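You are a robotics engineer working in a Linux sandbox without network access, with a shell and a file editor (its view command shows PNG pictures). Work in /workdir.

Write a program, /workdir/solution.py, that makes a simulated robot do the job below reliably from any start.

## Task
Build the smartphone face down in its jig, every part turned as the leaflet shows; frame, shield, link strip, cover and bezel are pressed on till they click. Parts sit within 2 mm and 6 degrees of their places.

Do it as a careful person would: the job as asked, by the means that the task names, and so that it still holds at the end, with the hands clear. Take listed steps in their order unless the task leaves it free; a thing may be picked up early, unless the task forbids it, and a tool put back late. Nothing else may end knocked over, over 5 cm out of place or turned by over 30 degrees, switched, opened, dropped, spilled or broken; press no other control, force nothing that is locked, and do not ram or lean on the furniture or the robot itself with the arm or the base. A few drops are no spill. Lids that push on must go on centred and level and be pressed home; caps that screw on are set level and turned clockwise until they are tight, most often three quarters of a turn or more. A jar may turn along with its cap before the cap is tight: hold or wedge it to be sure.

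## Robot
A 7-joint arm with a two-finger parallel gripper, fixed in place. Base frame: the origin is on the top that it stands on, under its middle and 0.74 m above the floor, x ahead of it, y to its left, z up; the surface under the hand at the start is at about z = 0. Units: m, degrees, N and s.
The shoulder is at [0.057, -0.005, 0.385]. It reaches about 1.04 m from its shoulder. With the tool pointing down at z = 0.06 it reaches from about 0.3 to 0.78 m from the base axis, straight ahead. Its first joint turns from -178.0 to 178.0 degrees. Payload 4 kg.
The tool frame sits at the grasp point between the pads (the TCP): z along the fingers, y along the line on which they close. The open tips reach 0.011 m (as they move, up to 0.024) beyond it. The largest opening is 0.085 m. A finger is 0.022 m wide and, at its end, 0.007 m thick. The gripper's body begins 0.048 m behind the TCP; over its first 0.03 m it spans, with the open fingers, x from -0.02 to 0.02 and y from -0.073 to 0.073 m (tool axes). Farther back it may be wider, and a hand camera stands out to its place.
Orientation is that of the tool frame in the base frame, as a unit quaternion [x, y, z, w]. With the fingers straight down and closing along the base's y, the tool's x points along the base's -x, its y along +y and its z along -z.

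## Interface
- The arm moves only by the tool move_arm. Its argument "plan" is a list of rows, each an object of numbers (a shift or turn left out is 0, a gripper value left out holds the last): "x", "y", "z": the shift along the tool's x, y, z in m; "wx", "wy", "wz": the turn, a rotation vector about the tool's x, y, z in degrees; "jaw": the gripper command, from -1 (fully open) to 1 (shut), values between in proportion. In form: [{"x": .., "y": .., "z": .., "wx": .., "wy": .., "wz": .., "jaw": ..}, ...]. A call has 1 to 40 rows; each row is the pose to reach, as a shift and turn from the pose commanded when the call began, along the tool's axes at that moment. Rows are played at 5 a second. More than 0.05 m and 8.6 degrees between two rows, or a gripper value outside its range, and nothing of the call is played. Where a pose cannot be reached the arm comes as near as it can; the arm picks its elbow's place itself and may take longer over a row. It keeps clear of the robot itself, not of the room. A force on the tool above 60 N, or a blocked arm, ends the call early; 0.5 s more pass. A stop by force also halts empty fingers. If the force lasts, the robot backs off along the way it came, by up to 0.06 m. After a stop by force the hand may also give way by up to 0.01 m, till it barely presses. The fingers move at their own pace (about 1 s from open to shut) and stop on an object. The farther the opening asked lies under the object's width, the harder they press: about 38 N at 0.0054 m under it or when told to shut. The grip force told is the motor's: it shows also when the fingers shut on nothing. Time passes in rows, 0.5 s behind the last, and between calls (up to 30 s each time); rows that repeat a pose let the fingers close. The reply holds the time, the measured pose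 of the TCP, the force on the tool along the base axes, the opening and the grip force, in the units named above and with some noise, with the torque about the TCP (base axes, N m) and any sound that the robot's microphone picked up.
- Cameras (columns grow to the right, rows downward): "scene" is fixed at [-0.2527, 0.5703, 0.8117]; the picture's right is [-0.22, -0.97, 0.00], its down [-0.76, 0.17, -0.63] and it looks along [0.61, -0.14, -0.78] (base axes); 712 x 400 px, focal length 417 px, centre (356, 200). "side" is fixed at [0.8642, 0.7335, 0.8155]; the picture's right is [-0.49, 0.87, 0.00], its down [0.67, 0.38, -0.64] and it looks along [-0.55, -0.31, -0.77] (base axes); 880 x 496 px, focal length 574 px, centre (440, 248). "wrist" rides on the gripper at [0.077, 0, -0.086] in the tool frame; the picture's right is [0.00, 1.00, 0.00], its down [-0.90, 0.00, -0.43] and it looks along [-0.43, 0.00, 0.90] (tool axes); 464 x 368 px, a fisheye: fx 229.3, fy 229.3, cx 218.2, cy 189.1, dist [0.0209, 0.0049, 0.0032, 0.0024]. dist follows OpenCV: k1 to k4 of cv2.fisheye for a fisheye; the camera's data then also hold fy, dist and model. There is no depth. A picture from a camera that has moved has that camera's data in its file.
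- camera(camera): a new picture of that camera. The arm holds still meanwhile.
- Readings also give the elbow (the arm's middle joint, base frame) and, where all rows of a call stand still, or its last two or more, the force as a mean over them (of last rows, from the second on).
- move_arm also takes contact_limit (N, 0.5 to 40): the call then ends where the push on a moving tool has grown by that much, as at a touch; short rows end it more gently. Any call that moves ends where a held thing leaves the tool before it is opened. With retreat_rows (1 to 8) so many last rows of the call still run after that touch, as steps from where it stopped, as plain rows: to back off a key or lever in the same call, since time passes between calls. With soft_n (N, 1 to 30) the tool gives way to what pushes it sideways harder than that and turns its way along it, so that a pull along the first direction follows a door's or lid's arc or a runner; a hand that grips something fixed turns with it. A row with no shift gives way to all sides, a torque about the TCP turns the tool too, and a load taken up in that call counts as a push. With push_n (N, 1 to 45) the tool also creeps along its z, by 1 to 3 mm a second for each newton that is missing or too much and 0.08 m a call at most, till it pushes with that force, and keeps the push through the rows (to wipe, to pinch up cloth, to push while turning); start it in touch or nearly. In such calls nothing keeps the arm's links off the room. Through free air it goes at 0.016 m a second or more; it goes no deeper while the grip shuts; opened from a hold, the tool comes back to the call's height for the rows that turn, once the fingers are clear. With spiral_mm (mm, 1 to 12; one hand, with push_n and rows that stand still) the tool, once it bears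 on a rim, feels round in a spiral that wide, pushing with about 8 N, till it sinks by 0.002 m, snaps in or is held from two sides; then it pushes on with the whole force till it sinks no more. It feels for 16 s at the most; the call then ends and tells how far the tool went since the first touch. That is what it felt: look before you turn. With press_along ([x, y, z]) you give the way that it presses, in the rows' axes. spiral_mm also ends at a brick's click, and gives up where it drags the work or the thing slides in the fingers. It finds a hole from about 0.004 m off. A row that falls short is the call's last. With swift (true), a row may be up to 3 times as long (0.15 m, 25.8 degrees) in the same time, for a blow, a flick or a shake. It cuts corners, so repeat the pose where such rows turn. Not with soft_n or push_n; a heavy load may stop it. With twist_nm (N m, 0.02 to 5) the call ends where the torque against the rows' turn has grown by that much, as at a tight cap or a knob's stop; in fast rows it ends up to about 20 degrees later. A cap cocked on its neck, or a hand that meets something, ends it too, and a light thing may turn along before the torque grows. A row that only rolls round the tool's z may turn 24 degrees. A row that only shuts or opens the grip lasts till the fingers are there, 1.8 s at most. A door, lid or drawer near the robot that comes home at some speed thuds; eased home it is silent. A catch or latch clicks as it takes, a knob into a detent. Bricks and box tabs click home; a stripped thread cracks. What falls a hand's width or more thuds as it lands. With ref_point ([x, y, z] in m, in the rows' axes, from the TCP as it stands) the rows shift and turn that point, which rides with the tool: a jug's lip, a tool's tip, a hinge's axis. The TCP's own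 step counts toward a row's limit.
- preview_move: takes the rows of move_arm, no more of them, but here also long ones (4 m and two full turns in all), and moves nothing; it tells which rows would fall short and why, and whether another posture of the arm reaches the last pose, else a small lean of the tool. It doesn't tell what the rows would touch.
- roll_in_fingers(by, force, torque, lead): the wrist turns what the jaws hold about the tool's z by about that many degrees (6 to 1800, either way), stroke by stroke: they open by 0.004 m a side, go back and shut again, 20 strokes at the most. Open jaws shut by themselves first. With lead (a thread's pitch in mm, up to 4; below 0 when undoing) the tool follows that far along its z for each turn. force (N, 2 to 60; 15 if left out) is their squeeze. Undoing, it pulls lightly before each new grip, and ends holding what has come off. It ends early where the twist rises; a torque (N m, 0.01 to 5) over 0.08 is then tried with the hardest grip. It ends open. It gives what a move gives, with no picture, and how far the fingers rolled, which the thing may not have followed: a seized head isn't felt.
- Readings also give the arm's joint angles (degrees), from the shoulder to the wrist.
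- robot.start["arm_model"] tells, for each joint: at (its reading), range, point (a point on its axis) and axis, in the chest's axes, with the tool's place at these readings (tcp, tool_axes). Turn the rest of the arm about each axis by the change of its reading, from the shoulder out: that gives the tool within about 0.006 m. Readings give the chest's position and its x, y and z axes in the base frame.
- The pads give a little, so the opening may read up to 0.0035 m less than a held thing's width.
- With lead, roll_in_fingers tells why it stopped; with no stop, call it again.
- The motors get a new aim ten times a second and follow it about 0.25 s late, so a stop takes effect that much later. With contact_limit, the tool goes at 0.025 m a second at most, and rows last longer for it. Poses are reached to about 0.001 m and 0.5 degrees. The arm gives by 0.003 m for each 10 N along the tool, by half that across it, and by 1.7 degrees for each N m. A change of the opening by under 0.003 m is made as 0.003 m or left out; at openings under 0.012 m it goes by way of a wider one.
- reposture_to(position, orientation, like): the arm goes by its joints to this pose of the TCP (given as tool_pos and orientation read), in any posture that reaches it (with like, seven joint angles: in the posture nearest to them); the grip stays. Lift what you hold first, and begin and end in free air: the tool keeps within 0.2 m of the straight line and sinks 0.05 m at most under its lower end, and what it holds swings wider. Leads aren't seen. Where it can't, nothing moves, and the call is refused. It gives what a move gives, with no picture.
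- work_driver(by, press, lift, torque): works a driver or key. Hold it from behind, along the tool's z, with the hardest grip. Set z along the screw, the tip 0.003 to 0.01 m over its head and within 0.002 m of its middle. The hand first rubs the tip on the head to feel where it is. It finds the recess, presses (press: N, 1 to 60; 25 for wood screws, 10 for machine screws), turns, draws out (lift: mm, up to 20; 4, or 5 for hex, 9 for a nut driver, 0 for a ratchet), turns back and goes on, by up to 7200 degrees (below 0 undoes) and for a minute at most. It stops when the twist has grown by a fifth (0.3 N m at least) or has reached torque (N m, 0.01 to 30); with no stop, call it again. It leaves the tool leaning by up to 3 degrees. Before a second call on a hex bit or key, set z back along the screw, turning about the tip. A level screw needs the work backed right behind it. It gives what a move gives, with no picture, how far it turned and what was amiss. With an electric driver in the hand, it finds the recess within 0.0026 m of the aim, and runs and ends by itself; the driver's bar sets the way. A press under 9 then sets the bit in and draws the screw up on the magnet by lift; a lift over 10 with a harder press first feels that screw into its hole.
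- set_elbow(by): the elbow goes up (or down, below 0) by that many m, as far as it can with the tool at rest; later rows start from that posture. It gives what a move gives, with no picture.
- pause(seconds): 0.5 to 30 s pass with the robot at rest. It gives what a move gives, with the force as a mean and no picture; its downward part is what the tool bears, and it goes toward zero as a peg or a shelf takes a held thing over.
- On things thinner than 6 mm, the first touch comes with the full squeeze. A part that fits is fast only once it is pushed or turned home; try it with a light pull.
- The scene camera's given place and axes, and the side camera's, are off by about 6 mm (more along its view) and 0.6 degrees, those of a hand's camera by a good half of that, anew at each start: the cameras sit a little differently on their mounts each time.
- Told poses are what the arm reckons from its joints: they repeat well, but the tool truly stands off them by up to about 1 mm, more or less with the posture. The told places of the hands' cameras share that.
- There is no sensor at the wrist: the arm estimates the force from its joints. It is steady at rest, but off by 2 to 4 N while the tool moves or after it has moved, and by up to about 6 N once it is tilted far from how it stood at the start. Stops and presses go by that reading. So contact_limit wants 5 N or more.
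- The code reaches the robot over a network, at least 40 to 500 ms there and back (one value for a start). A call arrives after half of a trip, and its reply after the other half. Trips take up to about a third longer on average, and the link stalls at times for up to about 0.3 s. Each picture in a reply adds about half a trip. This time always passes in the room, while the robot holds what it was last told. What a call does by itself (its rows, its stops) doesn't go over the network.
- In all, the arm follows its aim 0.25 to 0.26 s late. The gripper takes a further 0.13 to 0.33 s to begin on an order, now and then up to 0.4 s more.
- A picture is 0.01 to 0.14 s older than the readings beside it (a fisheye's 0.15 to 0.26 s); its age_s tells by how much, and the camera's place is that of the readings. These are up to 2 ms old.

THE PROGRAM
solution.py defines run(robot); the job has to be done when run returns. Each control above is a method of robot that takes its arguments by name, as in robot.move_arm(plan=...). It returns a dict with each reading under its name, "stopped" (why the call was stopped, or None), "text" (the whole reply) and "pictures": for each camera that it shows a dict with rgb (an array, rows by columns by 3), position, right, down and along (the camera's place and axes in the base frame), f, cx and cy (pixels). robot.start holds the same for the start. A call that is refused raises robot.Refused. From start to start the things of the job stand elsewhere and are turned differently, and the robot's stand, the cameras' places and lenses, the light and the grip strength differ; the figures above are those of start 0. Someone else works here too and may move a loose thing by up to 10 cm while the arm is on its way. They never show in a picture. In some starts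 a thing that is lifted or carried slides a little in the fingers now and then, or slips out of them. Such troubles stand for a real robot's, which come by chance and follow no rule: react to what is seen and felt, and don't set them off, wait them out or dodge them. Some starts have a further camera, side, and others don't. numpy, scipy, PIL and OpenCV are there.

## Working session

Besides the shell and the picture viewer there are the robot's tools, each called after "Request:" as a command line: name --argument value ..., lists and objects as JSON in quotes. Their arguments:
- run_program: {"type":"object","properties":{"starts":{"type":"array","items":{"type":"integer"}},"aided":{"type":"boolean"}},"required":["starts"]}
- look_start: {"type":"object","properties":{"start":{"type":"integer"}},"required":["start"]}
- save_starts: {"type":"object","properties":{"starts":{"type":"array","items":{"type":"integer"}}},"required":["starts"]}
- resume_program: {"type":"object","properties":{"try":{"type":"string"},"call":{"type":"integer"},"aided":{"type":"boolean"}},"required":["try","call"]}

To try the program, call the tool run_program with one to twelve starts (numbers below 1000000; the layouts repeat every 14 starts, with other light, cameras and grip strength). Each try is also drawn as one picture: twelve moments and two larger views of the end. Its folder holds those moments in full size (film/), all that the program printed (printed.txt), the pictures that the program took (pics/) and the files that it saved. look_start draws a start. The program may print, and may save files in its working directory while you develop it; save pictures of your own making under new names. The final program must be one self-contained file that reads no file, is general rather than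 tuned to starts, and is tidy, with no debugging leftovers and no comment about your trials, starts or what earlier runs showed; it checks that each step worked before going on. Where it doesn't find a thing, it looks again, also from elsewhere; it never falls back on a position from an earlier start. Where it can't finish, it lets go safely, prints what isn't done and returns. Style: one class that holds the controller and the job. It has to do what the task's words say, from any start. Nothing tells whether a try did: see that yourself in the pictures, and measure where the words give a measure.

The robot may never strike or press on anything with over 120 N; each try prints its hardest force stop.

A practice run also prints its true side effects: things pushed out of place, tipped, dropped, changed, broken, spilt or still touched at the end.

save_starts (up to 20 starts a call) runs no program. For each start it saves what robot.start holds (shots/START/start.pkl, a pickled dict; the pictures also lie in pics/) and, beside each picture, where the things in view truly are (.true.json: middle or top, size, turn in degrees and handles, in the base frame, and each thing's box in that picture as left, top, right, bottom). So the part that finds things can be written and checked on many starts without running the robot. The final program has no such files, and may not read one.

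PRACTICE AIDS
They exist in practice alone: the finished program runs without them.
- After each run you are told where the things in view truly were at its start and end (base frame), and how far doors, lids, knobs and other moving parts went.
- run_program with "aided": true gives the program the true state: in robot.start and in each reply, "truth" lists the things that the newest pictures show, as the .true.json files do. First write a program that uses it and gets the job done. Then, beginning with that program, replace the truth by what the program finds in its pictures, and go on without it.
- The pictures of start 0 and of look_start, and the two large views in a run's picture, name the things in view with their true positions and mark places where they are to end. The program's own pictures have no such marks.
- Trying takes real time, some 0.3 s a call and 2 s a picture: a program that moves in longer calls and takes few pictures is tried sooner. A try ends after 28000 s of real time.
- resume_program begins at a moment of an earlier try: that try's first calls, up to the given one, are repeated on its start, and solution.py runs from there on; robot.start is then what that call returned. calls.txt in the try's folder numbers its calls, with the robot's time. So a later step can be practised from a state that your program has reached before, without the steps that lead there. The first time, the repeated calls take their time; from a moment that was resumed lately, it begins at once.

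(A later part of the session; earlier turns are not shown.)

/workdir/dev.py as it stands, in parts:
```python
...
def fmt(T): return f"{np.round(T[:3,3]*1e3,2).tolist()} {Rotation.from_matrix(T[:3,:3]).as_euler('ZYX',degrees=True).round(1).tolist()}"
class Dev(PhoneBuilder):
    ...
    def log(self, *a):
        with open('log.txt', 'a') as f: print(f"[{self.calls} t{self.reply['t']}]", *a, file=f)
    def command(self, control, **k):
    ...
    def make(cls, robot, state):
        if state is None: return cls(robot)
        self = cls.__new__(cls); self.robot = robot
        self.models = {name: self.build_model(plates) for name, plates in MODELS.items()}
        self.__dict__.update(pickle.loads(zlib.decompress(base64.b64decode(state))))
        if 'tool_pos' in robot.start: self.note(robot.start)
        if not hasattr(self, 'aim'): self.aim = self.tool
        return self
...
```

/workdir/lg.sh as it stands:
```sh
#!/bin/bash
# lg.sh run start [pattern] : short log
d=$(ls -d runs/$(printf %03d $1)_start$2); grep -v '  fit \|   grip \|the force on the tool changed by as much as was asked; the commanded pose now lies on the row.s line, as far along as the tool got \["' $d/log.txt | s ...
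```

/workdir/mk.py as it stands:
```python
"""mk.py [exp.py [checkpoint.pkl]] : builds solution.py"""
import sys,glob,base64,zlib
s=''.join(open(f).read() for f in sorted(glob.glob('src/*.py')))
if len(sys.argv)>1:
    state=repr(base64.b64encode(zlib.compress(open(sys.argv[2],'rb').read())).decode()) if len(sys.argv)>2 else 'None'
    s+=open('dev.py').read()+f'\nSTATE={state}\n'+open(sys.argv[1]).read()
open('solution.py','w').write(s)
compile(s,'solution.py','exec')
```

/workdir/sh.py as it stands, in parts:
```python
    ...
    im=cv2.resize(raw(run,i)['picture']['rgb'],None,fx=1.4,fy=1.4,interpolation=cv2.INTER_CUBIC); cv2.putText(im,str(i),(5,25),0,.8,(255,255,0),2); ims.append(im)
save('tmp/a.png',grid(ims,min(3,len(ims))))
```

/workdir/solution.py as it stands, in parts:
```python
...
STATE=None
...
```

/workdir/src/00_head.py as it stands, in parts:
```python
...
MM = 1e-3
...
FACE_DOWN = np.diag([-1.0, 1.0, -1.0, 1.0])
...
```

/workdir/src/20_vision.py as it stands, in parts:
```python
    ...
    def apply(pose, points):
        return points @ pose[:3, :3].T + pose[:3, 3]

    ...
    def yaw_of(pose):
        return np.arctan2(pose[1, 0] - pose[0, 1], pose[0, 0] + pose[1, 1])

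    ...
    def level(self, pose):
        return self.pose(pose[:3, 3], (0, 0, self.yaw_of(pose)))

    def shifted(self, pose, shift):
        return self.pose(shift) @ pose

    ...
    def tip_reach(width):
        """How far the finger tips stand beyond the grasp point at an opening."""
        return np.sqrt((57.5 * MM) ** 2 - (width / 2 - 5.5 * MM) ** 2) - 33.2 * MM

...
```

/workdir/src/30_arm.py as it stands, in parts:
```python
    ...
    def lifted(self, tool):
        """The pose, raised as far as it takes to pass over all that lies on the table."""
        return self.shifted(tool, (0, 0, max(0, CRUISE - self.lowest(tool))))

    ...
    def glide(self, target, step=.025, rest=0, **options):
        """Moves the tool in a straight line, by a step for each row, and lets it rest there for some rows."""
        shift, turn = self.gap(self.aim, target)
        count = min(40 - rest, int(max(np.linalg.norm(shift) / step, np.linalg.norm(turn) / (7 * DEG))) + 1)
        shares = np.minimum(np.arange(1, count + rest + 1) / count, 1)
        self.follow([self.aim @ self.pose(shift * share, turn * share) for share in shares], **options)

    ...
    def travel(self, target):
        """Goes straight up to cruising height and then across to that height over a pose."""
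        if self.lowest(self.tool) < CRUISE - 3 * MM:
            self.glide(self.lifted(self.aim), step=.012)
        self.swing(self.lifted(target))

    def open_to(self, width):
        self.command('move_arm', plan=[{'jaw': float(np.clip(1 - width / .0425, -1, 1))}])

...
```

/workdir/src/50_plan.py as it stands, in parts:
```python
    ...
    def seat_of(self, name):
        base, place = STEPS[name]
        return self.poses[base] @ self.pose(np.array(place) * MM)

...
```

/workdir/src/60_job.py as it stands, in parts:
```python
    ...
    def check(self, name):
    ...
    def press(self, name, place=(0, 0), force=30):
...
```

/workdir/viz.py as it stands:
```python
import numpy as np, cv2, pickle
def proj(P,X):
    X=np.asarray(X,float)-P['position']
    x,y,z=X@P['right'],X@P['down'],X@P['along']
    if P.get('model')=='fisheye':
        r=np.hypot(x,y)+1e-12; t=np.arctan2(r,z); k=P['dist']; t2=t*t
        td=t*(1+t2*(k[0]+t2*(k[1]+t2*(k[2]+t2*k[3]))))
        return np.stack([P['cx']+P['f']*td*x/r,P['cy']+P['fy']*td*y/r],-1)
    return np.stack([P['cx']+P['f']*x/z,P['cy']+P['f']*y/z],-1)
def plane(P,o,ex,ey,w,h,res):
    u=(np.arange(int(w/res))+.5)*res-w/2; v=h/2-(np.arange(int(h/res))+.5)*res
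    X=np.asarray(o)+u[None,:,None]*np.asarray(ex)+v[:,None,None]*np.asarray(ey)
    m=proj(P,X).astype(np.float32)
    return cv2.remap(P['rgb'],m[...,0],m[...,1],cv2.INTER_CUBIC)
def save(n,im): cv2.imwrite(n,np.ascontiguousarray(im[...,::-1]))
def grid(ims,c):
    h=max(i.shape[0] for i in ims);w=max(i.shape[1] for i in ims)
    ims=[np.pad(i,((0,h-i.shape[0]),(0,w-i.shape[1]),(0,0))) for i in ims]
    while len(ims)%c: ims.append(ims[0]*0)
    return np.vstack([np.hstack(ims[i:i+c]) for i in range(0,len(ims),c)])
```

Request:
resume_program --try "runs/015_start6" --call 586

```text
start 6: the program ran to its end; ended at 1034 s after 94 calls; force stops 0; side effects: none; picture: runs/016_start6/film.png
truly, at the start (base frame, m): display panel middle [0.451, 0.46, 0.008], turned 61.0 degrees; black loudspeaker middle [0.151, 0.326, 0.014], turned 178.0 degrees; blue charging board middle [0.097, 0.327, 0.013], turned 178.0 degrees; vibration motor middle [0.103, 0.389, 0.014], turned 178.0 degrees; green main board middle [0.144, 0.264, 0.014], turned 178.0 degrees; white earpiece middle [0.251, 0.385, 0.014], turned 178.0 degrees; gold camera middle [0.201, 0.386, 0.014], turned 178.0 degrees; silver camera middle [0.153, 0.388, 0.015], turned 178.0 degrees; flat phone battery middle [0.347, 0.451, 0.002], turned 58.0 degrees; phone frame middle [0.599, 0.303, 0.013], turned 90.0 degrees; copper shield middle [0.203, 0.269, 0.009], turned 140.0 degrees; orange link strip middle [0.034, 0.357, 0.012], turned 178.0 degrees; teal phone cover middle [0.726, 0.336, 0.009], turned -178.0 degrees; camera bezel middle [0.221, 0.337, 0.013], turned 178.0 degrees; smartphone leaflet middle [0.391, 0.018, 0.133], turned 166.0 degrees; phone jig middle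 [0.39, 0.305, 0.013], turned 180.0 degrees
truly, at the end (base frame, m): display panel middle [0.39, 0.305, 0.022], turned 180.0 degrees; black loudspeaker middle [0.409, 0.357, 0.028], turned -179.0 degrees; blue charging board middle [0.39, 0.357, 0.028], turned -180.0 degrees; vibration motor middle [0.371, 0.357, 0.028], turned 180.0 degrees; green main board middle [0.391, 0.276, 0.029], turned 180.0 degrees; white earpiece middle [0.406, 0.253, 0.028], turned -180.0 degrees; gold camera middle [0.387, 0.253, 0.029], turned 179.0 degrees; silver camera middle [0.372, 0.253, 0.029], turned 180.0 degrees; flat phone battery middle [0.391, 0.319, 0.028], turned 180.0 degrees; phone frame middle [0.39, 0.305, 0.026], turned 180.0 degrees; copper shield middle [0.188, 0.293, 0.005], turned -169.0 degrees; orange link strip middle [0.39, 0.319, 0.033], turned -177.0 degrees; teal phone cover middle [0.714, 0.334, 0.009], turned -171.0 degrees; camera bezel middle [0.221, 0.337, 0.013], turned 178.0 degrees; blue parts tray middle [0.634, 0.332, 0.006], turned -178.0 degrees; phone jig middle [0.39, 0.305, 0.013], turned -180.0 degrees
```

```bash
cd /workdir; W=230 ./lg.sh 16 6; grep -n "snap\|heard" runs/016_start6/trace.txt | cut -c1-100; head -3 runs/016_start6/calls.txt; ls runs/016_start6
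```

```text
[591 t888.5] pressed link strip [1.6, 1.05, 2.85] [0.2, 0.2, -0.1] [-4.6 -2. 28.1]
[592 t889.7] snaps 2
[597 t901.7] pressed link strip [1.19, 0.82, 1.45] [0.2, 0.4, -0.2] [-0.1 2.3 3.7]
[598 t902.8] snaps 2
[605 t910.0] CHECK link strip [-0.35, -0.6, 1.61] [2.7, 2.1, 0.3] 0.8618142545848673 0.5912632575020631
[611 t919.0] SEEN cover 0.9020526706535398 [725.81, 334.27, 2.69] [-177.7, -0.0, 0.0] tray [632.84, 329.2, -0.24] [-177.0, -0.0, 0.0] 0.6868360584739833
[616 t932.8] touch [1.2, -0.9, 0.89] [0.1, -0.0, 0.1] [0.56029146 0.41063926 1.52313057] [-1.4 3.4 1.5]
[617 t934.0] load [0.66029146 0.41063926 1.52313057] [-1.08 3.31 2.3 ] 0.0803
[618 t937.1] moved [-15.03970854 -0.48936074 1.02313057] [0.67 2.51 2.85] 0.0803 expect [710.83, 333.67, 2.69] [-177.7, -0.0, 0.0]
[629 t950.1] SEEN cover 0.9606153355576015 [715.18, 333.15, 2.53] [-178.3, -0.0, 0.0] tray [633.06, 330.7, -0.24] [-177.6, -0.0, 0.0] 0.788522717789517
[633 t960.3] touch [-1.38, 4.47, 2.07] [-0.3, 0.1, 0.1] [0.24312147 1.06297085 1.38744712] [-0.4 0.4 -0.9]
[634 t961.5] load [ 0.24312147 -0.03702915 1.38744712] [-0.04 1.27 -0.28] 0.0803
[635 t964.6] moved [-0.45687853 0.56297085 1.48744712] [ 0.51 -0.11 2.02] 0.0803 expect [716.47, 333.35, 2.53] [-163.3, -0.0, 0.0]
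[646 t977.7] SEEN cover 0.9461815433891685 [714.45, 332.37, 2.64] [-171.0, -0.0, -0.0] tray [633.6, 330.82, -0.24] [-177.7, -0.0, 0.0] 0.7031288046088289
[650 t987.9] touch [-1.11, 4.44, -0.14] [-0.3, -0.1, 0.1] [0.43494378 0.99988881 1.47823076] [-0.6 0.4 0.4]
[651 t989.1] load [0.83494378 0.69988881 1.27823076] [-1.19 -0.3 2.28] 0.0808
[652 t992.2] moved [-13.36505622 -2.40011119 1.27823076] [1.72 0.32 2.6 ] 0.0803 expect [699.64, 330.04, 2.64] [-171.0, -0.0, -0.0]
[663 t1005.1] SEEN cover 0.9600023245430557 [704.0, 331.06, 2.66] [-171.1, -0.0, 0.0] tray [633.71, 330.64, -0.24] [-177.6, -0.0, 0.0] 0.7514247446399178
[668 t1017.0] touch [-0.15, 1.71, 3.38] [-0.1, 0.3, 0.2] [0.53708802 0.48645616 1.32623698] [-0.2 1.7 0.7]
[669 t1018.2] load [0.33708802 0.08645616 1.32623698] [0.17 1.63 1.64] 0.0
[670 t1021.3] moved [14.93708802 2.18645616 1.32623698] [-0.17 0.68 2.36] 0.0 expect [718.82, 333.39, 2.66] [-171.1, -0.0, 0.0]
[680 t1033.8] SEEN cover 0.9563931293418438 [714.33, 333.09, 2.72] [-171.0, -0.0, -0.0] tray [633.51, 330.82, -0.24] [-177.7, -0.0, 0.0] 0.7430033294291014
1 1.7 s move_arm
2 1.8 s camera
3 2.1 s camera
calls.txt
film
film.png
log.txt
pics
printed.txt
solution.py
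trace.txt
v0602.pkl
v0605.pkl
v0608.pkl
v0611.pkl
v0620.pkl
v0626.pkl
v0629.pkl
v0637.pkl
v0643.pkl
v0646.pkl
v0654.pkl
v0660.pkl
v0663.pkl
v0672.pkl
v0677.pkl
v0680.pkl
```

```bash
cd /workdir; ls runs/002_start13 runs/003_start0 runs/003_start0/pics runs/002_start13/pics | head -120; grep -n "^59[0-9] " runs/016_start6/trace.txt | cut -c1-160
```

```text
runs/002_start13:
pics

runs/002_start13/pics:
000_scene.json
000_scene.png
000_side.json
000_side.png
000_wrist.json
000_wrist.png

runs/003_start0:
calls.txt
film
film.png
leaf0.pkl
leaf1.pkl
leaf10.pkl
leaf11.pkl
leaf2.pkl
leaf3.pkl
leaf4.pkl
leaf5.pkl
leaf6.pkl
leaf7.pkl
leaf8.pkl
leaf9.pkl
pics
printed.txt
solution.py

runs/003_start0/pics:
000_scene.json
000_scene.png
000_side.json
000_side.png
000_wrist.json
000_wrist.png
005_wrist.json
005_wrist.png
007_wrist.json
007_wrist.png
009_wrist.json
009_wrist.png
011_wrist.json
011_wrist.png
014_wrist.json
014_wrist.png
016_wrist.json
016_wrist.png
018_wrist.json
018_wrist.png
020_wrist.json
020_wrist.png
023_wrist.json
023_wrist.png
025_wrist.json
025_wrist.png
027_wrist.json
027_wrist.png
029_wrist.json
029_wrist.png
4:590 881.0 move_arm 2 {} [388.9, 351.3, 62.3] [-91.0, 0.0, 0.0] w 0.0 24.6 F [-2.0, 1.5, 2.4] q [46.7, 51.5, 0.0, 99.6, -0.1, 29.0, 42.4] None []
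5:591 888.5 move_arm 34 {'contact_limit': 30} [390.2, 352.8, 54.9] [-91.0, 0.2, 0.1] w 0.0 20.9 F [-4.6, -2.0, 28.1] q [46.6, 52.4, -0.1, 99.4, 0.0, 27.9, 42.3]
6:592 889.7 move_arm 3 {} [388.9, 351.6, 59.0] [-91.0, 0.0, 0.0] w 0.0 24.8 F [-1.1, 1.9, 0.7] q [46.6, 51.9, -0.1, 99.5, 0.2, 28.6, 42.2] None []
7:593 890.6 move_arm 1 {} [388.9, 351.6, 59.0] [-91.0, 0.0, 0.0] w 0.0 25.1 F [-1.12, 1.87, 0.68] q [46.6, 51.9, -0.1, 99.5, 0.2, 28.6, 42.2] None []
8:594 891.7 move_arm 2 {} [388.7, 351.1, 72.3] [-91.0, 0.0, 0.0] w 0.0 24.8 F [-1.2, 1.7, 0.7] q [46.6, 50.3, -0.2, 99.7, 0.3, 30.1, 42.1] None []
9:595 893.0 reposture_to 0 {} [388.5, 282.5, 72.4] [-91.0, 0.2, -0.0] w 0.0 25.2 F [-0.5, 0.8, 0.6] q [39.5, 47.2, -1.3, 109.5, 2.2, 23.2, 46.6] None []
10:596 894.0 move_arm 2 {} [388.4, 283.0, 62.0] [-91.0, -0.0, -0.2] w 0.0 24.8 F [-1.1, 0.8, -0.4] q [39.8, 48.7, -1.2, 109.3, 2.3, 22.2, 46.4] None []
11:597 901.7 move_arm 34 {'contact_limit': 30} [389.1, 284.2, 56.2] [-90.9, 0.4, 0.2] w 0.0 20.9 F [-0.1, 2.3, 3.7] q [39.5, 49.4, -1.4, 109.5, 2.5, 20.8, 46.2]
12:598 902.8 move_arm 2 {} [388.6, 282.5, 71.2] [-90.9, 0.2, 0.1] w 0.0 25.0 F [-0.8, 1.8, -0.3] q [39.3, 47.4, -1.6, 109.7, 2.6, 22.7, 46.3] None []
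13:599 904.8 move_arm 1 {} [388.3, 282.9, 70.8] [-90.9, 0.2, 0.1] w 0.0851 0.1 F [-0.88, 2.06, -0.34] q [39.4, 47.4, -1.6, 109.6, 2.6, 22.7, 46.2] None []
```

```bash
cd /workdir; python3 - <<'E'
from off2 import *
import glob
fs=sorted(glob.glob('runs/003_start0/pics/0[0-2][0-9]_wrist.png'))[1:]
ims=[cv2.imread(f)[...,::-1].copy() for f in fs]
for f,im in zip(fs,ims): cv2.putText(im,f[-13:-10],(5,25),0,.8,(255,255,0),2)
save('tmp/a.png',grid(ims,4))
E
```

```text
(no output)
```

View /workdir/tmp/a.png

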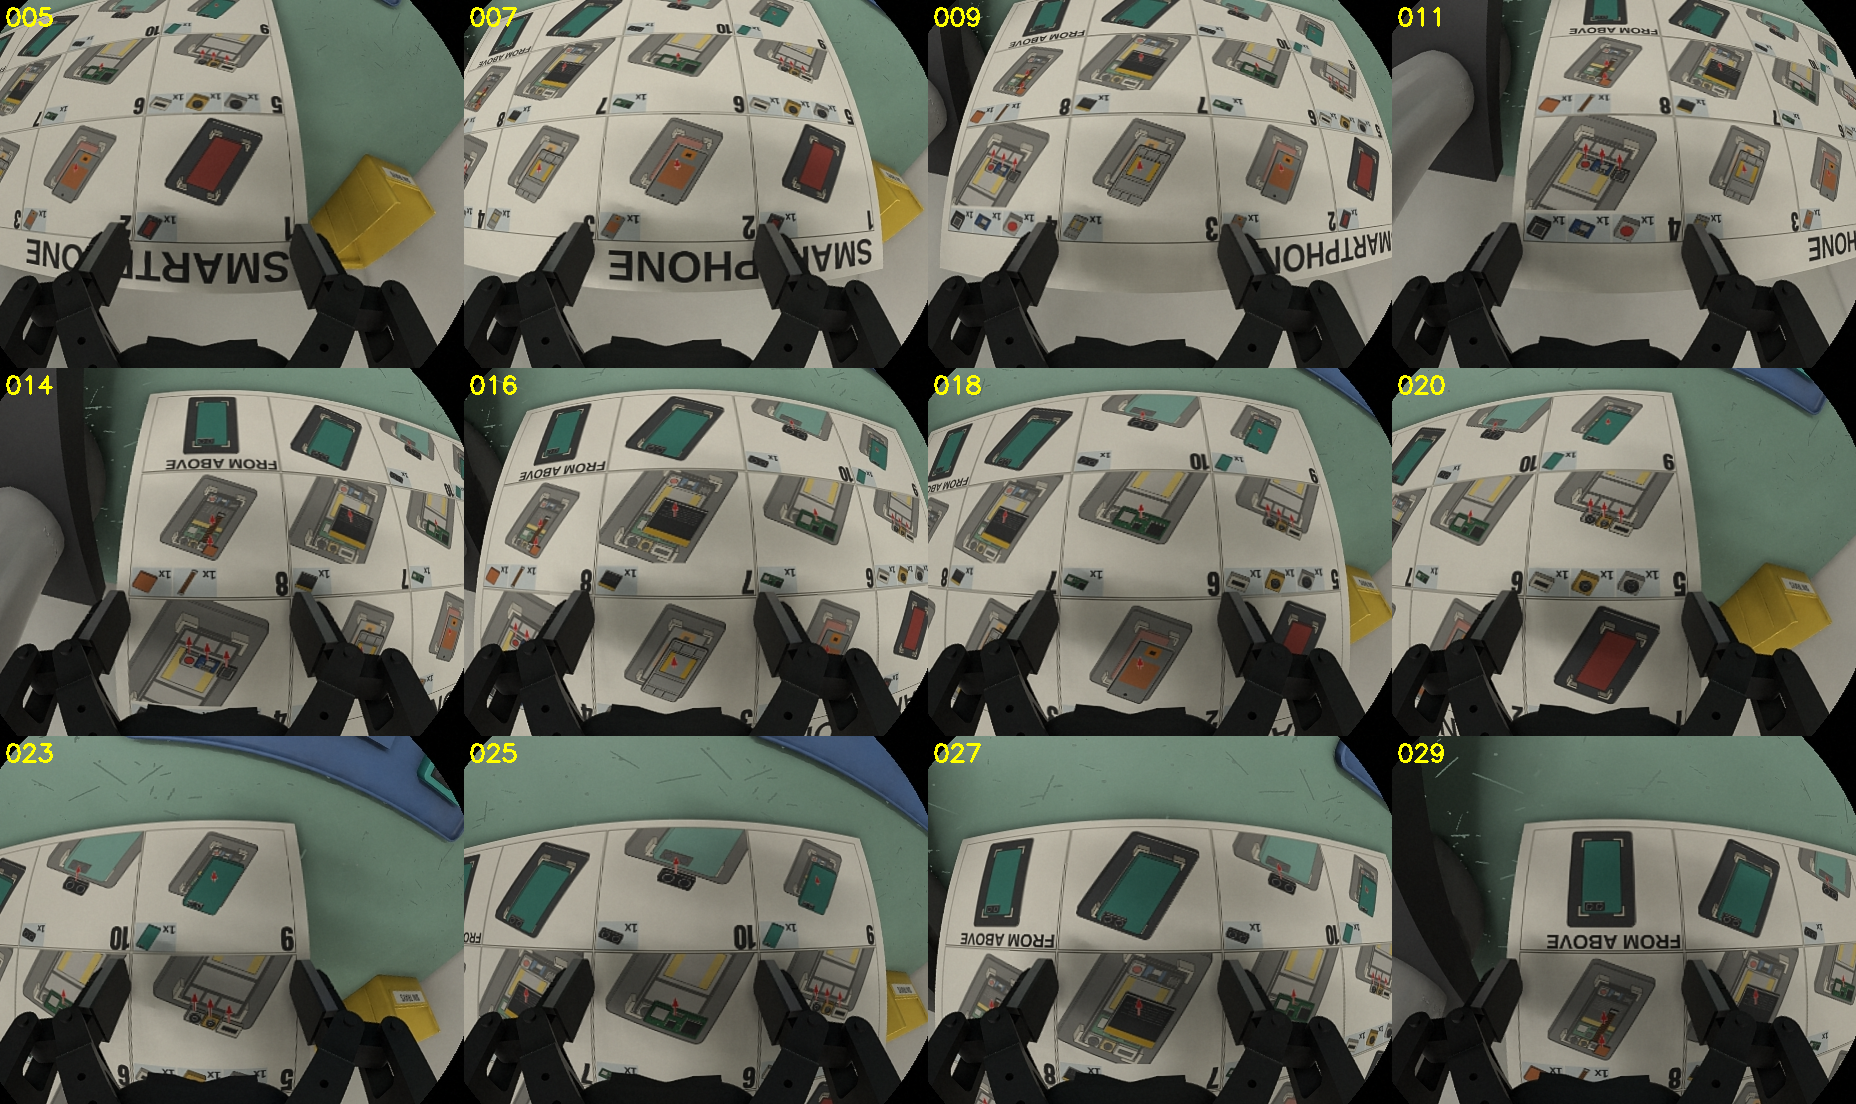

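```bash
cd /workdir; python3 - <<'E'
from off2 import *
a=cv2.imread('runs/003_start0/pics/014_wrist.png')[...,::-1][100:235,125:295][::-1,::-1]
b=cv2.imread('runs/003_start0/pics/029_wrist.png')[...,::-1][215:350,125:295][::-1,::-1]
ims=[cv2.resize(np.ascontiguousarray(x),None,fx=5.5,fy=5.5,interpolation=cv2.INTER_LANCZOS4) for x in (a,b)]
save('tmp/a.png',grid(ims,2))
E
```

```text
(no output)
```

View /workdir/tmp/a.png

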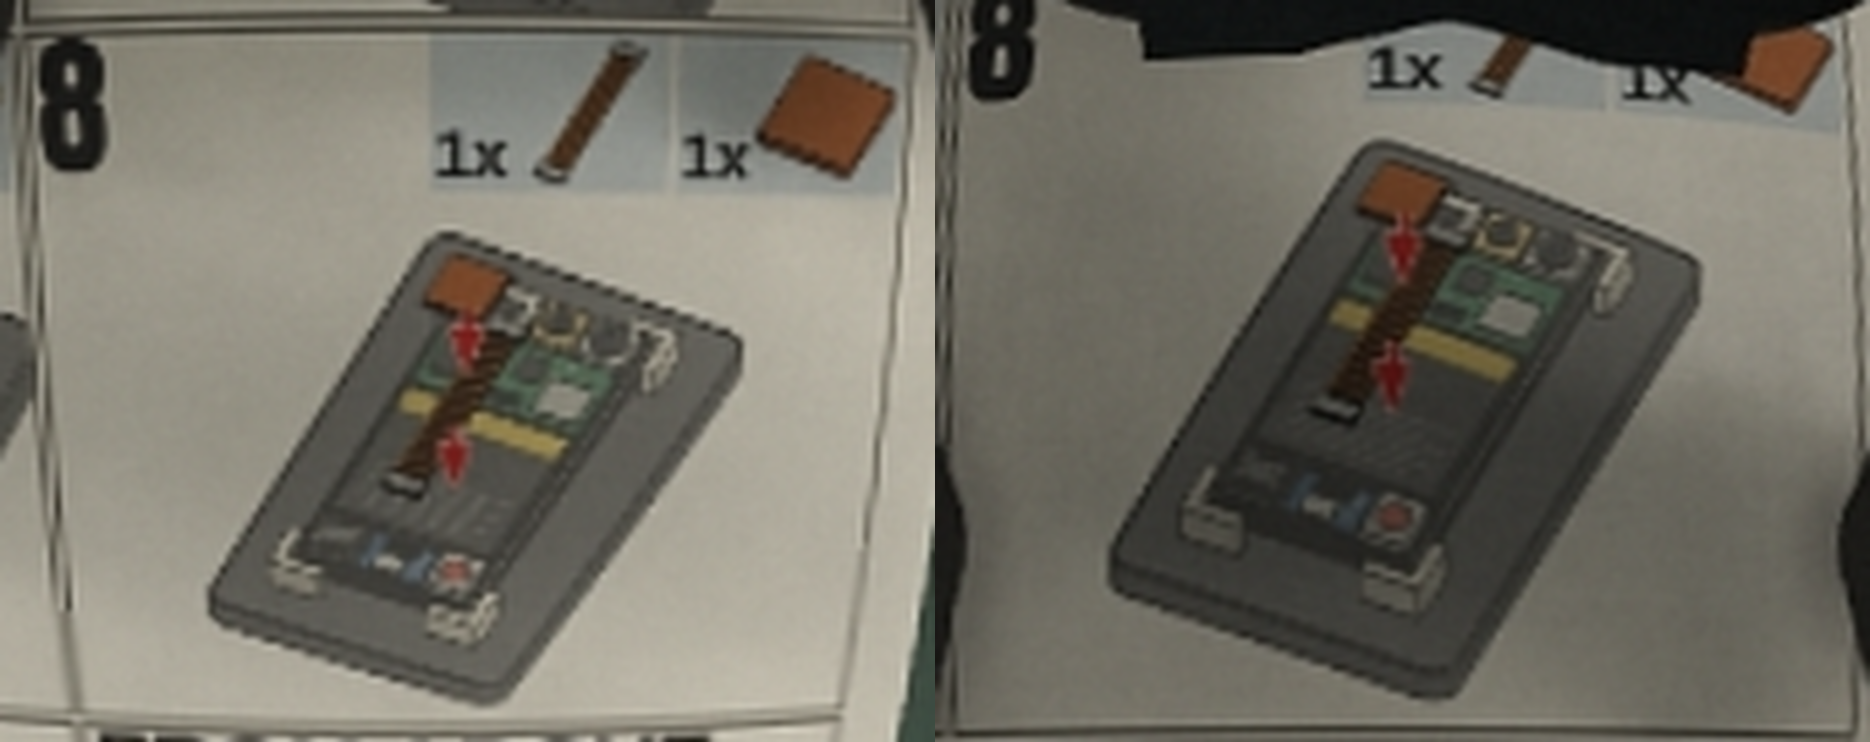

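```bash
cd /workdir; cat >> dev.py <<'E'
def tr(b,*keys):
    r=b.robot.camera(camera='wrist'); b.calls+=1
    T=r.get('truth') or []
    if isinstance(T,dict): T=T.get('things',T)
    for t in T:
        if any(k in t['name'] for k in keys): b.log('   TRUE',{k:v for k,v in t.items() if k not in('box','size')})
E
cat > e_x1.py <<'E'
def run(robot):
    b=Dev.make(robot,STATE)
    try:
        b.check('link strip'); tr(b,'strip','board','battery','frame','jig')
        for force in (8,20,40):
            b.open_to(0)
            pose=b.poses['link strip']
            tool=b.pose(b.apply(pose,np.array([0,0,.0015]))+(0,0,b.tip_reach(0)),(0,0,b.yaw_of(pose)+np.pi/2))@FACE_DOWN
            b.travel(tool); b.glide(b.shifted(tool,(0,0,.003)),step=.008,rest=2)
            if force==8:
                for k in range(14):
                    b.glide(b.shifted(b.aim,(0,0,-MM if k>5 else -.6*MM)),rest=4)
                    b.log('step',k,round((b.aim[2,3]-b.tip_reach(0))*1e3,2),round((b.tool[2,3]-b.tip_reach(0))*1e3,2),b.force); tr(b,'strip')
            else:
                b.command('move_arm',plan=[{}]*15,push_n=force)
                b.log('push',force,round((b.tool[2,3]-b.tip_reach(0))*1e3,2),b.force,b.reply['text'][-300:]); tr(b,'strip')
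                b.aim=b.tool
            b.glide(b.lifted(b.tool),step=.008)
            b.check('link strip'); tr(b,'strip')
    except Exception: traceback.print_exc()
E
python3 mk.py e_x1.py runs/015_start6/ck_0586_link_strip.pkl
```

```text
(no output)
```

Request:
resume_program --try "runs/015_start6" --call 586 --aided true

```text
start 6: the program ran to its end; ended at 962 s after 78 calls; force stops 0; side effects: none; picture: runs/017_start6/film.png
truly, at the start (base frame, m): display panel middle [0.451, 0.46, 0.008], turned 61.0 degrees; black loudspeaker middle [0.151, 0.326, 0.014], turned 178.0 degrees; blue charging board middle [0.097, 0.327, 0.013], turned 178.0 degrees; vibration motor middle [0.103, 0.389, 0.014], turned 178.0 degrees; green main board middle [0.144, 0.264, 0.014], turned 178.0 degrees; white earpiece middle [0.251, 0.385, 0.014], turned 178.0 degrees; gold camera middle [0.201, 0.386, 0.014], turned 178.0 degrees; silver camera middle [0.153, 0.388, 0.015], turned 178.0 degrees; flat phone battery middle [0.347, 0.451, 0.002], turned 58.0 degrees; phone frame middle [0.599, 0.303, 0.013], turned 90.0 degrees; copper shield middle [0.203, 0.269, 0.009], turned 140.0 degrees; orange link strip middle [0.034, 0.357, 0.012], turned 178.0 degrees; teal phone cover middle [0.726, 0.336, 0.009], turned -178.0 degrees; camera bezel middle [0.221, 0.337, 0.013], turned 178.0 degrees; smartphone leaflet middle [0.391, 0.018, 0.133], turned 166.0 degrees; phone jig middle [0.39, 0.305, 0.013], turned 180.0 degrees
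truly, at the end (base frame, m): display panel middle [0.39, 0.305, 0.022], turned -180.0 degrees; black loudspeaker middle [0.409, 0.357, 0.028], turned -179.0 degrees; blue charging board middle [0.39, 0.357, 0.028], turned -180.0 degrees; vibration motor middle [0.371, 0.357, 0.028], turned 180.0 degrees; green main board middle [0.391, 0.276, 0.029], turned 180.0 degrees; white earpiece middle [0.407, 0.253, 0.028], turned -180.0 degrees; gold camera middle [0.387, 0.253, 0.029], turned 179.0 degrees; silver camera middle [0.372, 0.253, 0.029], turned -180.0 degrees; flat phone battery middle [0.391, 0.32, 0.028], turned -180.0 degrees; phone frame middle [0.39, 0.305, 0.026], turned -180.0 degrees; copper shield middle [0.188, 0.293, 0.005], turned -169.0 degrees; orange link strip middle [0.39, 0.319, 0.033], turned -176.0 degrees; teal phone cover middle [0.726, 0.336, 0.009], turned -178.0 degrees; camera bezel middle [0.221, 0.337, 0.013], turned 178.0 degrees; phone jig middle [0.39, 0.305, 0.013], turned -180.0 degrees; blue parts tray middle [0.634, 0.332, 0.006], turned -178.0 degrees
```

```bash
cd /workdir; W=230 ./lg.sh 17 6
```

```text
[593 t881.8] CHECK link strip [-0.32, -0.4, 1.7] [3.5, 1.4, 0.2] 0.864098005415326 0.5955325287017246
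[594 t881.8] TRUE {'name': 'blue charging board', 'centre': [0.39, 0.357, 0.028], 'yaw': -180.0, 'tilt': 0, 'foot_top_z': [0.026, 0.03]}
[594 t881.8] TRUE {'name': 'green main board', 'centre': [0.391, 0.276, 0.029], 'yaw': -180.0, 'tilt': 0, 'foot_top_z': [0.026, 0.032]}
[594 t881.8] TRUE {'name': 'flat phone battery', 'centre': [0.39, 0.319, 0.028], 'yaw': 180.0, 'tilt': 0, 'foot_top_z': [0.026, 0.03]}
[594 t881.8] TRUE {'name': 'phone frame', 'centre': [0.39, 0.305, 0.026], 'yaw': -180.0, 'tilt': 0, 'foot_top_z': [0.023, 0.028]}
[594 t881.8] TRUE {'name': 'orange link strip', 'centre': [0.39, 0.318, 0.033], 'yaw': -176.0, 'tilt': 0, 'foot_top_z': [0.032, 0.034]}
[594 t881.8] TRUE {'name': 'phone jig', 'centre': [0.39, 0.305, 0.013], 'yaw': -180.0, 'tilt': 0, 'foot_top_z': [0.0, 0.026]}
[599 t889.8] step 0 35.79 35.56 [ 0.34 -0.42 2.26]
[600 t889.8] TRUE {'name': 'orange link strip', 'centre': [0.39, 0.318, 0.033], 'yaw': -176.0, 'tilt': 0, 'foot_top_z': [0.032, 0.034]}
[601 t891.7] step 1 35.19 35.56 [ 0.32 -0.52 2.37]
[602 t891.7] TRUE {'name': 'orange link strip', 'centre': [0.39, 0.318, 0.033], 'yaw': -176.0, 'tilt': 0, 'foot_top_z': [0.032, 0.034]}
[603 t893.7] step 2 34.59 34.66 [ 0.48 -0.44 2.71]
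[604 t893.7] TRUE {'name': 'orange link strip', 'centre': [0.39, 0.318, 0.033], 'yaw': -176.0, 'tilt': 0, 'foot_top_z': [0.032, 0.034]}
[605 t895.5] step 3 33.99 34.66 [ 0.48 -0.41 2.74]
[606 t895.5] TRUE {'name': 'orange link strip', 'centre': [0.39, 0.318, 0.033], 'yaw': -176.0, 'tilt': 0, 'foot_top_z': [0.032, 0.034]}
[607 t897.5] step 4 33.39 33.66 [ 0.09 -0.09 2.73]
[608 t897.5] TRUE {'name': 'orange link strip', 'centre': [0.39, 0.318, 0.033], 'yaw': -176.0, 'tilt': 0, 'foot_top_z': [0.032, 0.034]}
[609 t899.4] step 5 32.79 33.66 [ 0.07 -0.07 2.74]
[610 t899.4] TRUE {'name': 'orange link strip', 'centre': [0.39, 0.318, 0.033], 'yaw': -176.0, 'tilt': 0, 'foot_top_z': [0.032, 0.034]}
[611 t901.3] step 6 31.79 32.56 [-0.07 0.47 2.53]
[612 t901.3] TRUE {'name': 'orange link strip', 'centre': [0.39, 0.318, 0.033], 'yaw': -177.0, 'tilt': 0, 'foot_top_z': [0.031, 0.034]}
[613 t903.2] step 7 30.79 31.96 [0.02 0.34 3.09]
[614 t903.2] TRUE {'name': 'orange link strip', 'centre': [0.39, 0.319, 0.032], 'yaw': -177.0, 'tilt': 0, 'foot_top_z': [0.03, 0.033]}
[615 t905.1] step 8 29.79 31.66 [-0.07 0.3 4.95]
[616 t905.1] TRUE {'name': 'orange link strip', 'centre': [0.39, 0.319, 0.031], 'yaw': -177.0, 'tilt': 0, 'foot_top_z': [0.03, 0.033]}
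[617 t907.1] step 9 28.79 31.56 [-0.33 0.03 7.29]
[618 t907.1] TRUE {'name': 'orange link strip', 'centre': [0.39, 0.319, 0.031], 'yaw': -177.0, 'tilt': 0, 'foot_top_z': [0.03, 0.033]}
[619 t909.0] step 10 27.79 31.46 [-0.74 -0.38 9.42]
[620 t909.0] TRUE {'name': 'orange link strip', 'centre': [0.39, 0.319, 0.031], 'yaw': -177.0, 'tilt': 0, 'foot_top_z': [0.03, 0.033]}
[621 t911.0] step 11 26.79 31.36 [-0.16 -0.17 11.03]
[622 t911.0] TRUE {'name': 'orange link strip', 'centre': [0.39, 0.319, 0.031], 'yaw': -177.0, 'tilt': 0, 'foot_top_z': [0.03, 0.033]}
[623 t912.9] step 12 25.79 31.26 [-0.54 -0.55 13.09]
[624 t912.9] TRUE {'name': 'orange link strip', 'centre': [0.39, 0.319, 0.031], 'yaw': -177.0, 'tilt': 0, 'foot_top_z': [0.03, 0.033]}
[625 t914.8] step 13 24.79 31.16 [-0.97 -0.96 15.16]
[626 t914.8] TRUE {'name': 'orange link strip', 'centre': [0.39, 0.319, 0.031], 'yaw': -177.0, 'tilt': 0, 'foot_top_z': [0.03, 0.032]}
[634 t923.8] CHECK link strip [0.05, -0.6, 1.48] [2.6, 1.5, 0.1] 0.8707523341916258 0.5862039054212305
[635 t923.8] TRUE {'name': 'orange link strip', 'centre': [0.389, 0.318, 0.033], 'yaw': -177.0, 'tilt': 0, 'foot_top_z': [0.032, 0.034]}
[639 t933.0] push 20 30.66 [-2.6 -1.44 17.72] 1]
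width: 0.0
gripper_force: 21.1
joint angles: [42.7, 51.0, -1.7, 104.5, 3.4, 24.4, 45.9]
elbow: [0.3041, 0.218, 0.6501]
joints allow a turn about the tool's z of: [280.0, -180.0]
chest position: [-0.0002, 0.0002, 0.3849]
chest axes: [[1.0, 0.0, 0.0002], [0.0, 1.0, 0.0002], [-0.0002, -0.0002, 1.0]]
[640 t933.0] TRUE {'name': 'orange link strip', 'centre': [0.39, 0.32, 0.031], 'yaw': -177.0, 'tilt': 0, 'foot_top_z': [0.03, 0.032]}
[648 t941.9] CHECK link strip [-0.03, -0.57, 1.0] [1.0, 1.8, 0.5] 0.8946183929425091 0.6056354700736244
[649 t941.9] TRUE {'name': 'orange link strip', 'centre': [0.389, 0.319, 0.033], 'yaw': -179.0, 'tilt': 0, 'foot_top_z': [0.032, 0.034]}
[653 t951.0] push 40 30.16 [-8.32 -7.08 33.75] ]
width: 0.0
gripper_force: 21.1
joint angles: [43.5, 51.1, -0.5, 104.3, 1.2, 24.6, 46.1]
elbow: [0.3009, 0.2211, 0.6491]
joints allow a turn about the tool's z of: [280.0, -180.0]
chest position: [-0.0003, 0.0002, 0.3849]
chest axes: [[1.0, 0.0, 0.0005], [0.0, 1.0, 0.0004], [-0.0005, -0.0004, 1.0]]
[654 t951.0] TRUE {'name': 'orange link strip', 'centre': [0.391, 0.32, 0.031], 'yaw': -180.0, 'tilt': 0, 'foot_top_z': [0.029, 0.032]}
[663 t961.4] CHECK link strip [-0.42, -0.65, 1.14] [3.5, 1.7, 0.3] 0.8834323031107423 0.5936838697616674
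[664 t961.4] TRUE {'name': 'orange link strip', 'centre': [0.39, 0.319, 0.033], 'yaw': -176.0, 'tilt': 0, 'foot_top_z': [0.032, 0.034]}
```

```bash
cd /workdir; cat > e_x1.py <<'E'
def run(robot):
    b=Dev.make(robot,STATE)
    try:
        b.check('link strip')
        b.open_to(0)
        pose=b.poses['link strip']; seat=b.seat_of('link strip')
        b.log('seat',fmt(seat))
        hold=b.pose((0,0,b.tip_reach(0)),(0,0,np.pi/2))@FACE_DOWN
        def at(T,z):
            t=b.level(T)@hold; t[2,3]=z*MM+b.tip_reach(0); return t
        b.travel(at(pose,36)); b.glide(at(pose,36),step=.008,rest=2)
        b.glide(at(pose,30.5),step=MM,rest=2); tr(b,'strip')
        n0=b.snaps
        for x,y in [(0,0),(0,1.5),(0,3),(-1.5,3),(-1.5,1.5),(-1.5,0),(-1.5,-1.5),(0,-1.5),(0,-3),(1.5,-1.5),(1.5,0),(1.5,1.5),(0,0)]:
            T=seat@b.pose((x*MM,y*MM,0))
            b.glide(at(T,30.5),step=.5*MM,rest=3); tr(b,'strip')
            b.glide(at(T,21),step=1.5*MM,rest=3)
            b.log('pressed',x,y,fmt(np.linalg.inv(at(T,31))@b.tool),b.force,b.snaps-n0); tr(b,'strip')
            b.glide(at(T,30.5),step=2*MM,rest=1)
            if b.snaps>n0: break
        b.glide(b.lifted(b.aim),step=.004)
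        b.check('link strip'); tr(b,'strip')
        for y in (-.0341,.0341):
            if b.snaps>n0: break
            b.press('link strip',(0,y)); tr(b,'strip')
    except Exception: traceback.print_exc()
E
python3 mk.py e_x1.py runs/015_start6/ck_0586_link_strip.pkl
```

```text
(no output)
```

Request:
resume_program --try "runs/015_start6" --call 586 --aided true

```text
start 6: the program ran to its end; ended at 1011 s after 103 calls; force stops 3, the hardest at 63 N; side effects: none; picture: runs/018_start6/film.png
truly, at the start (base frame, m): display panel middle [0.451, 0.46, 0.008], turned 61.0 degrees; black loudspeaker middle [0.151, 0.326, 0.014], turned 178.0 degrees; blue charging board middle [0.097, 0.327, 0.013], turned 178.0 degrees; vibration motor middle [0.103, 0.389, 0.014], turned 178.0 degrees; green main board middle [0.144, 0.264, 0.014], turned 178.0 degrees; white earpiece middle [0.251, 0.385, 0.014], turned 178.0 degrees; gold camera middle [0.201, 0.386, 0.014], turned 178.0 degrees; silver camera middle [0.153, 0.388, 0.015], turned 178.0 degrees; flat phone battery middle [0.347, 0.451, 0.002], turned 58.0 degrees; phone frame middle [0.599, 0.303, 0.013], turned 90.0 degrees; copper shield middle [0.203, 0.269, 0.009], turned 140.0 degrees; orange link strip middle [0.034, 0.357, 0.012], turned 178.0 degrees; teal phone cover middle [0.726, 0.336, 0.009], turned -178.0 degrees; camera bezel middle [0.221, 0.337, 0.013], turned 178.0 degrees; smartphone leaflet middle [0.391, 0.018, 0.133], turned 166.0 degrees; phone jig middle [0.39, 0.305, 0.013], turned 180.0 degrees
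truly, at the end (base frame, m): display panel middle [0.39, 0.305, 0.022], turned 180.0 degrees; black loudspeaker middle [0.41, 0.357, 0.028], turned -180.0 degrees; blue charging board middle [0.39, 0.357, 0.028], turned -180.0 degrees; vibration motor middle [0.371, 0.357, 0.028], turned -180.0 degrees; green main board middle [0.391, 0.276, 0.029], turned 180.0 degrees; white earpiece middle [0.406, 0.253, 0.028], turned -180.0 degrees; gold camera middle [0.387, 0.253, 0.029], turned 179.0 degrees; silver camera middle [0.372, 0.253, 0.029], turned 180.0 degrees; flat phone battery middle [0.391, 0.319, 0.028], turned 180.0 degrees; phone frame middle [0.39, 0.305, 0.025], turned 180.0 degrees; copper shield middle [0.188, 0.293, 0.005], turned -169.0 degrees; orange link strip middle [0.39, 0.318, 0.033], turned 171.0 degrees; teal phone cover middle [0.726, 0.336, 0.009], turned -178.0 degrees; camera bezel middle [0.221, 0.337, 0.013], turned 178.0 degrees; phone jig middle [0.39, 0.305, 0.013], turned -180.0 degrees; blue parts tray middle [0.634, 0.332, 0.006], turned -178.0 degrees
```

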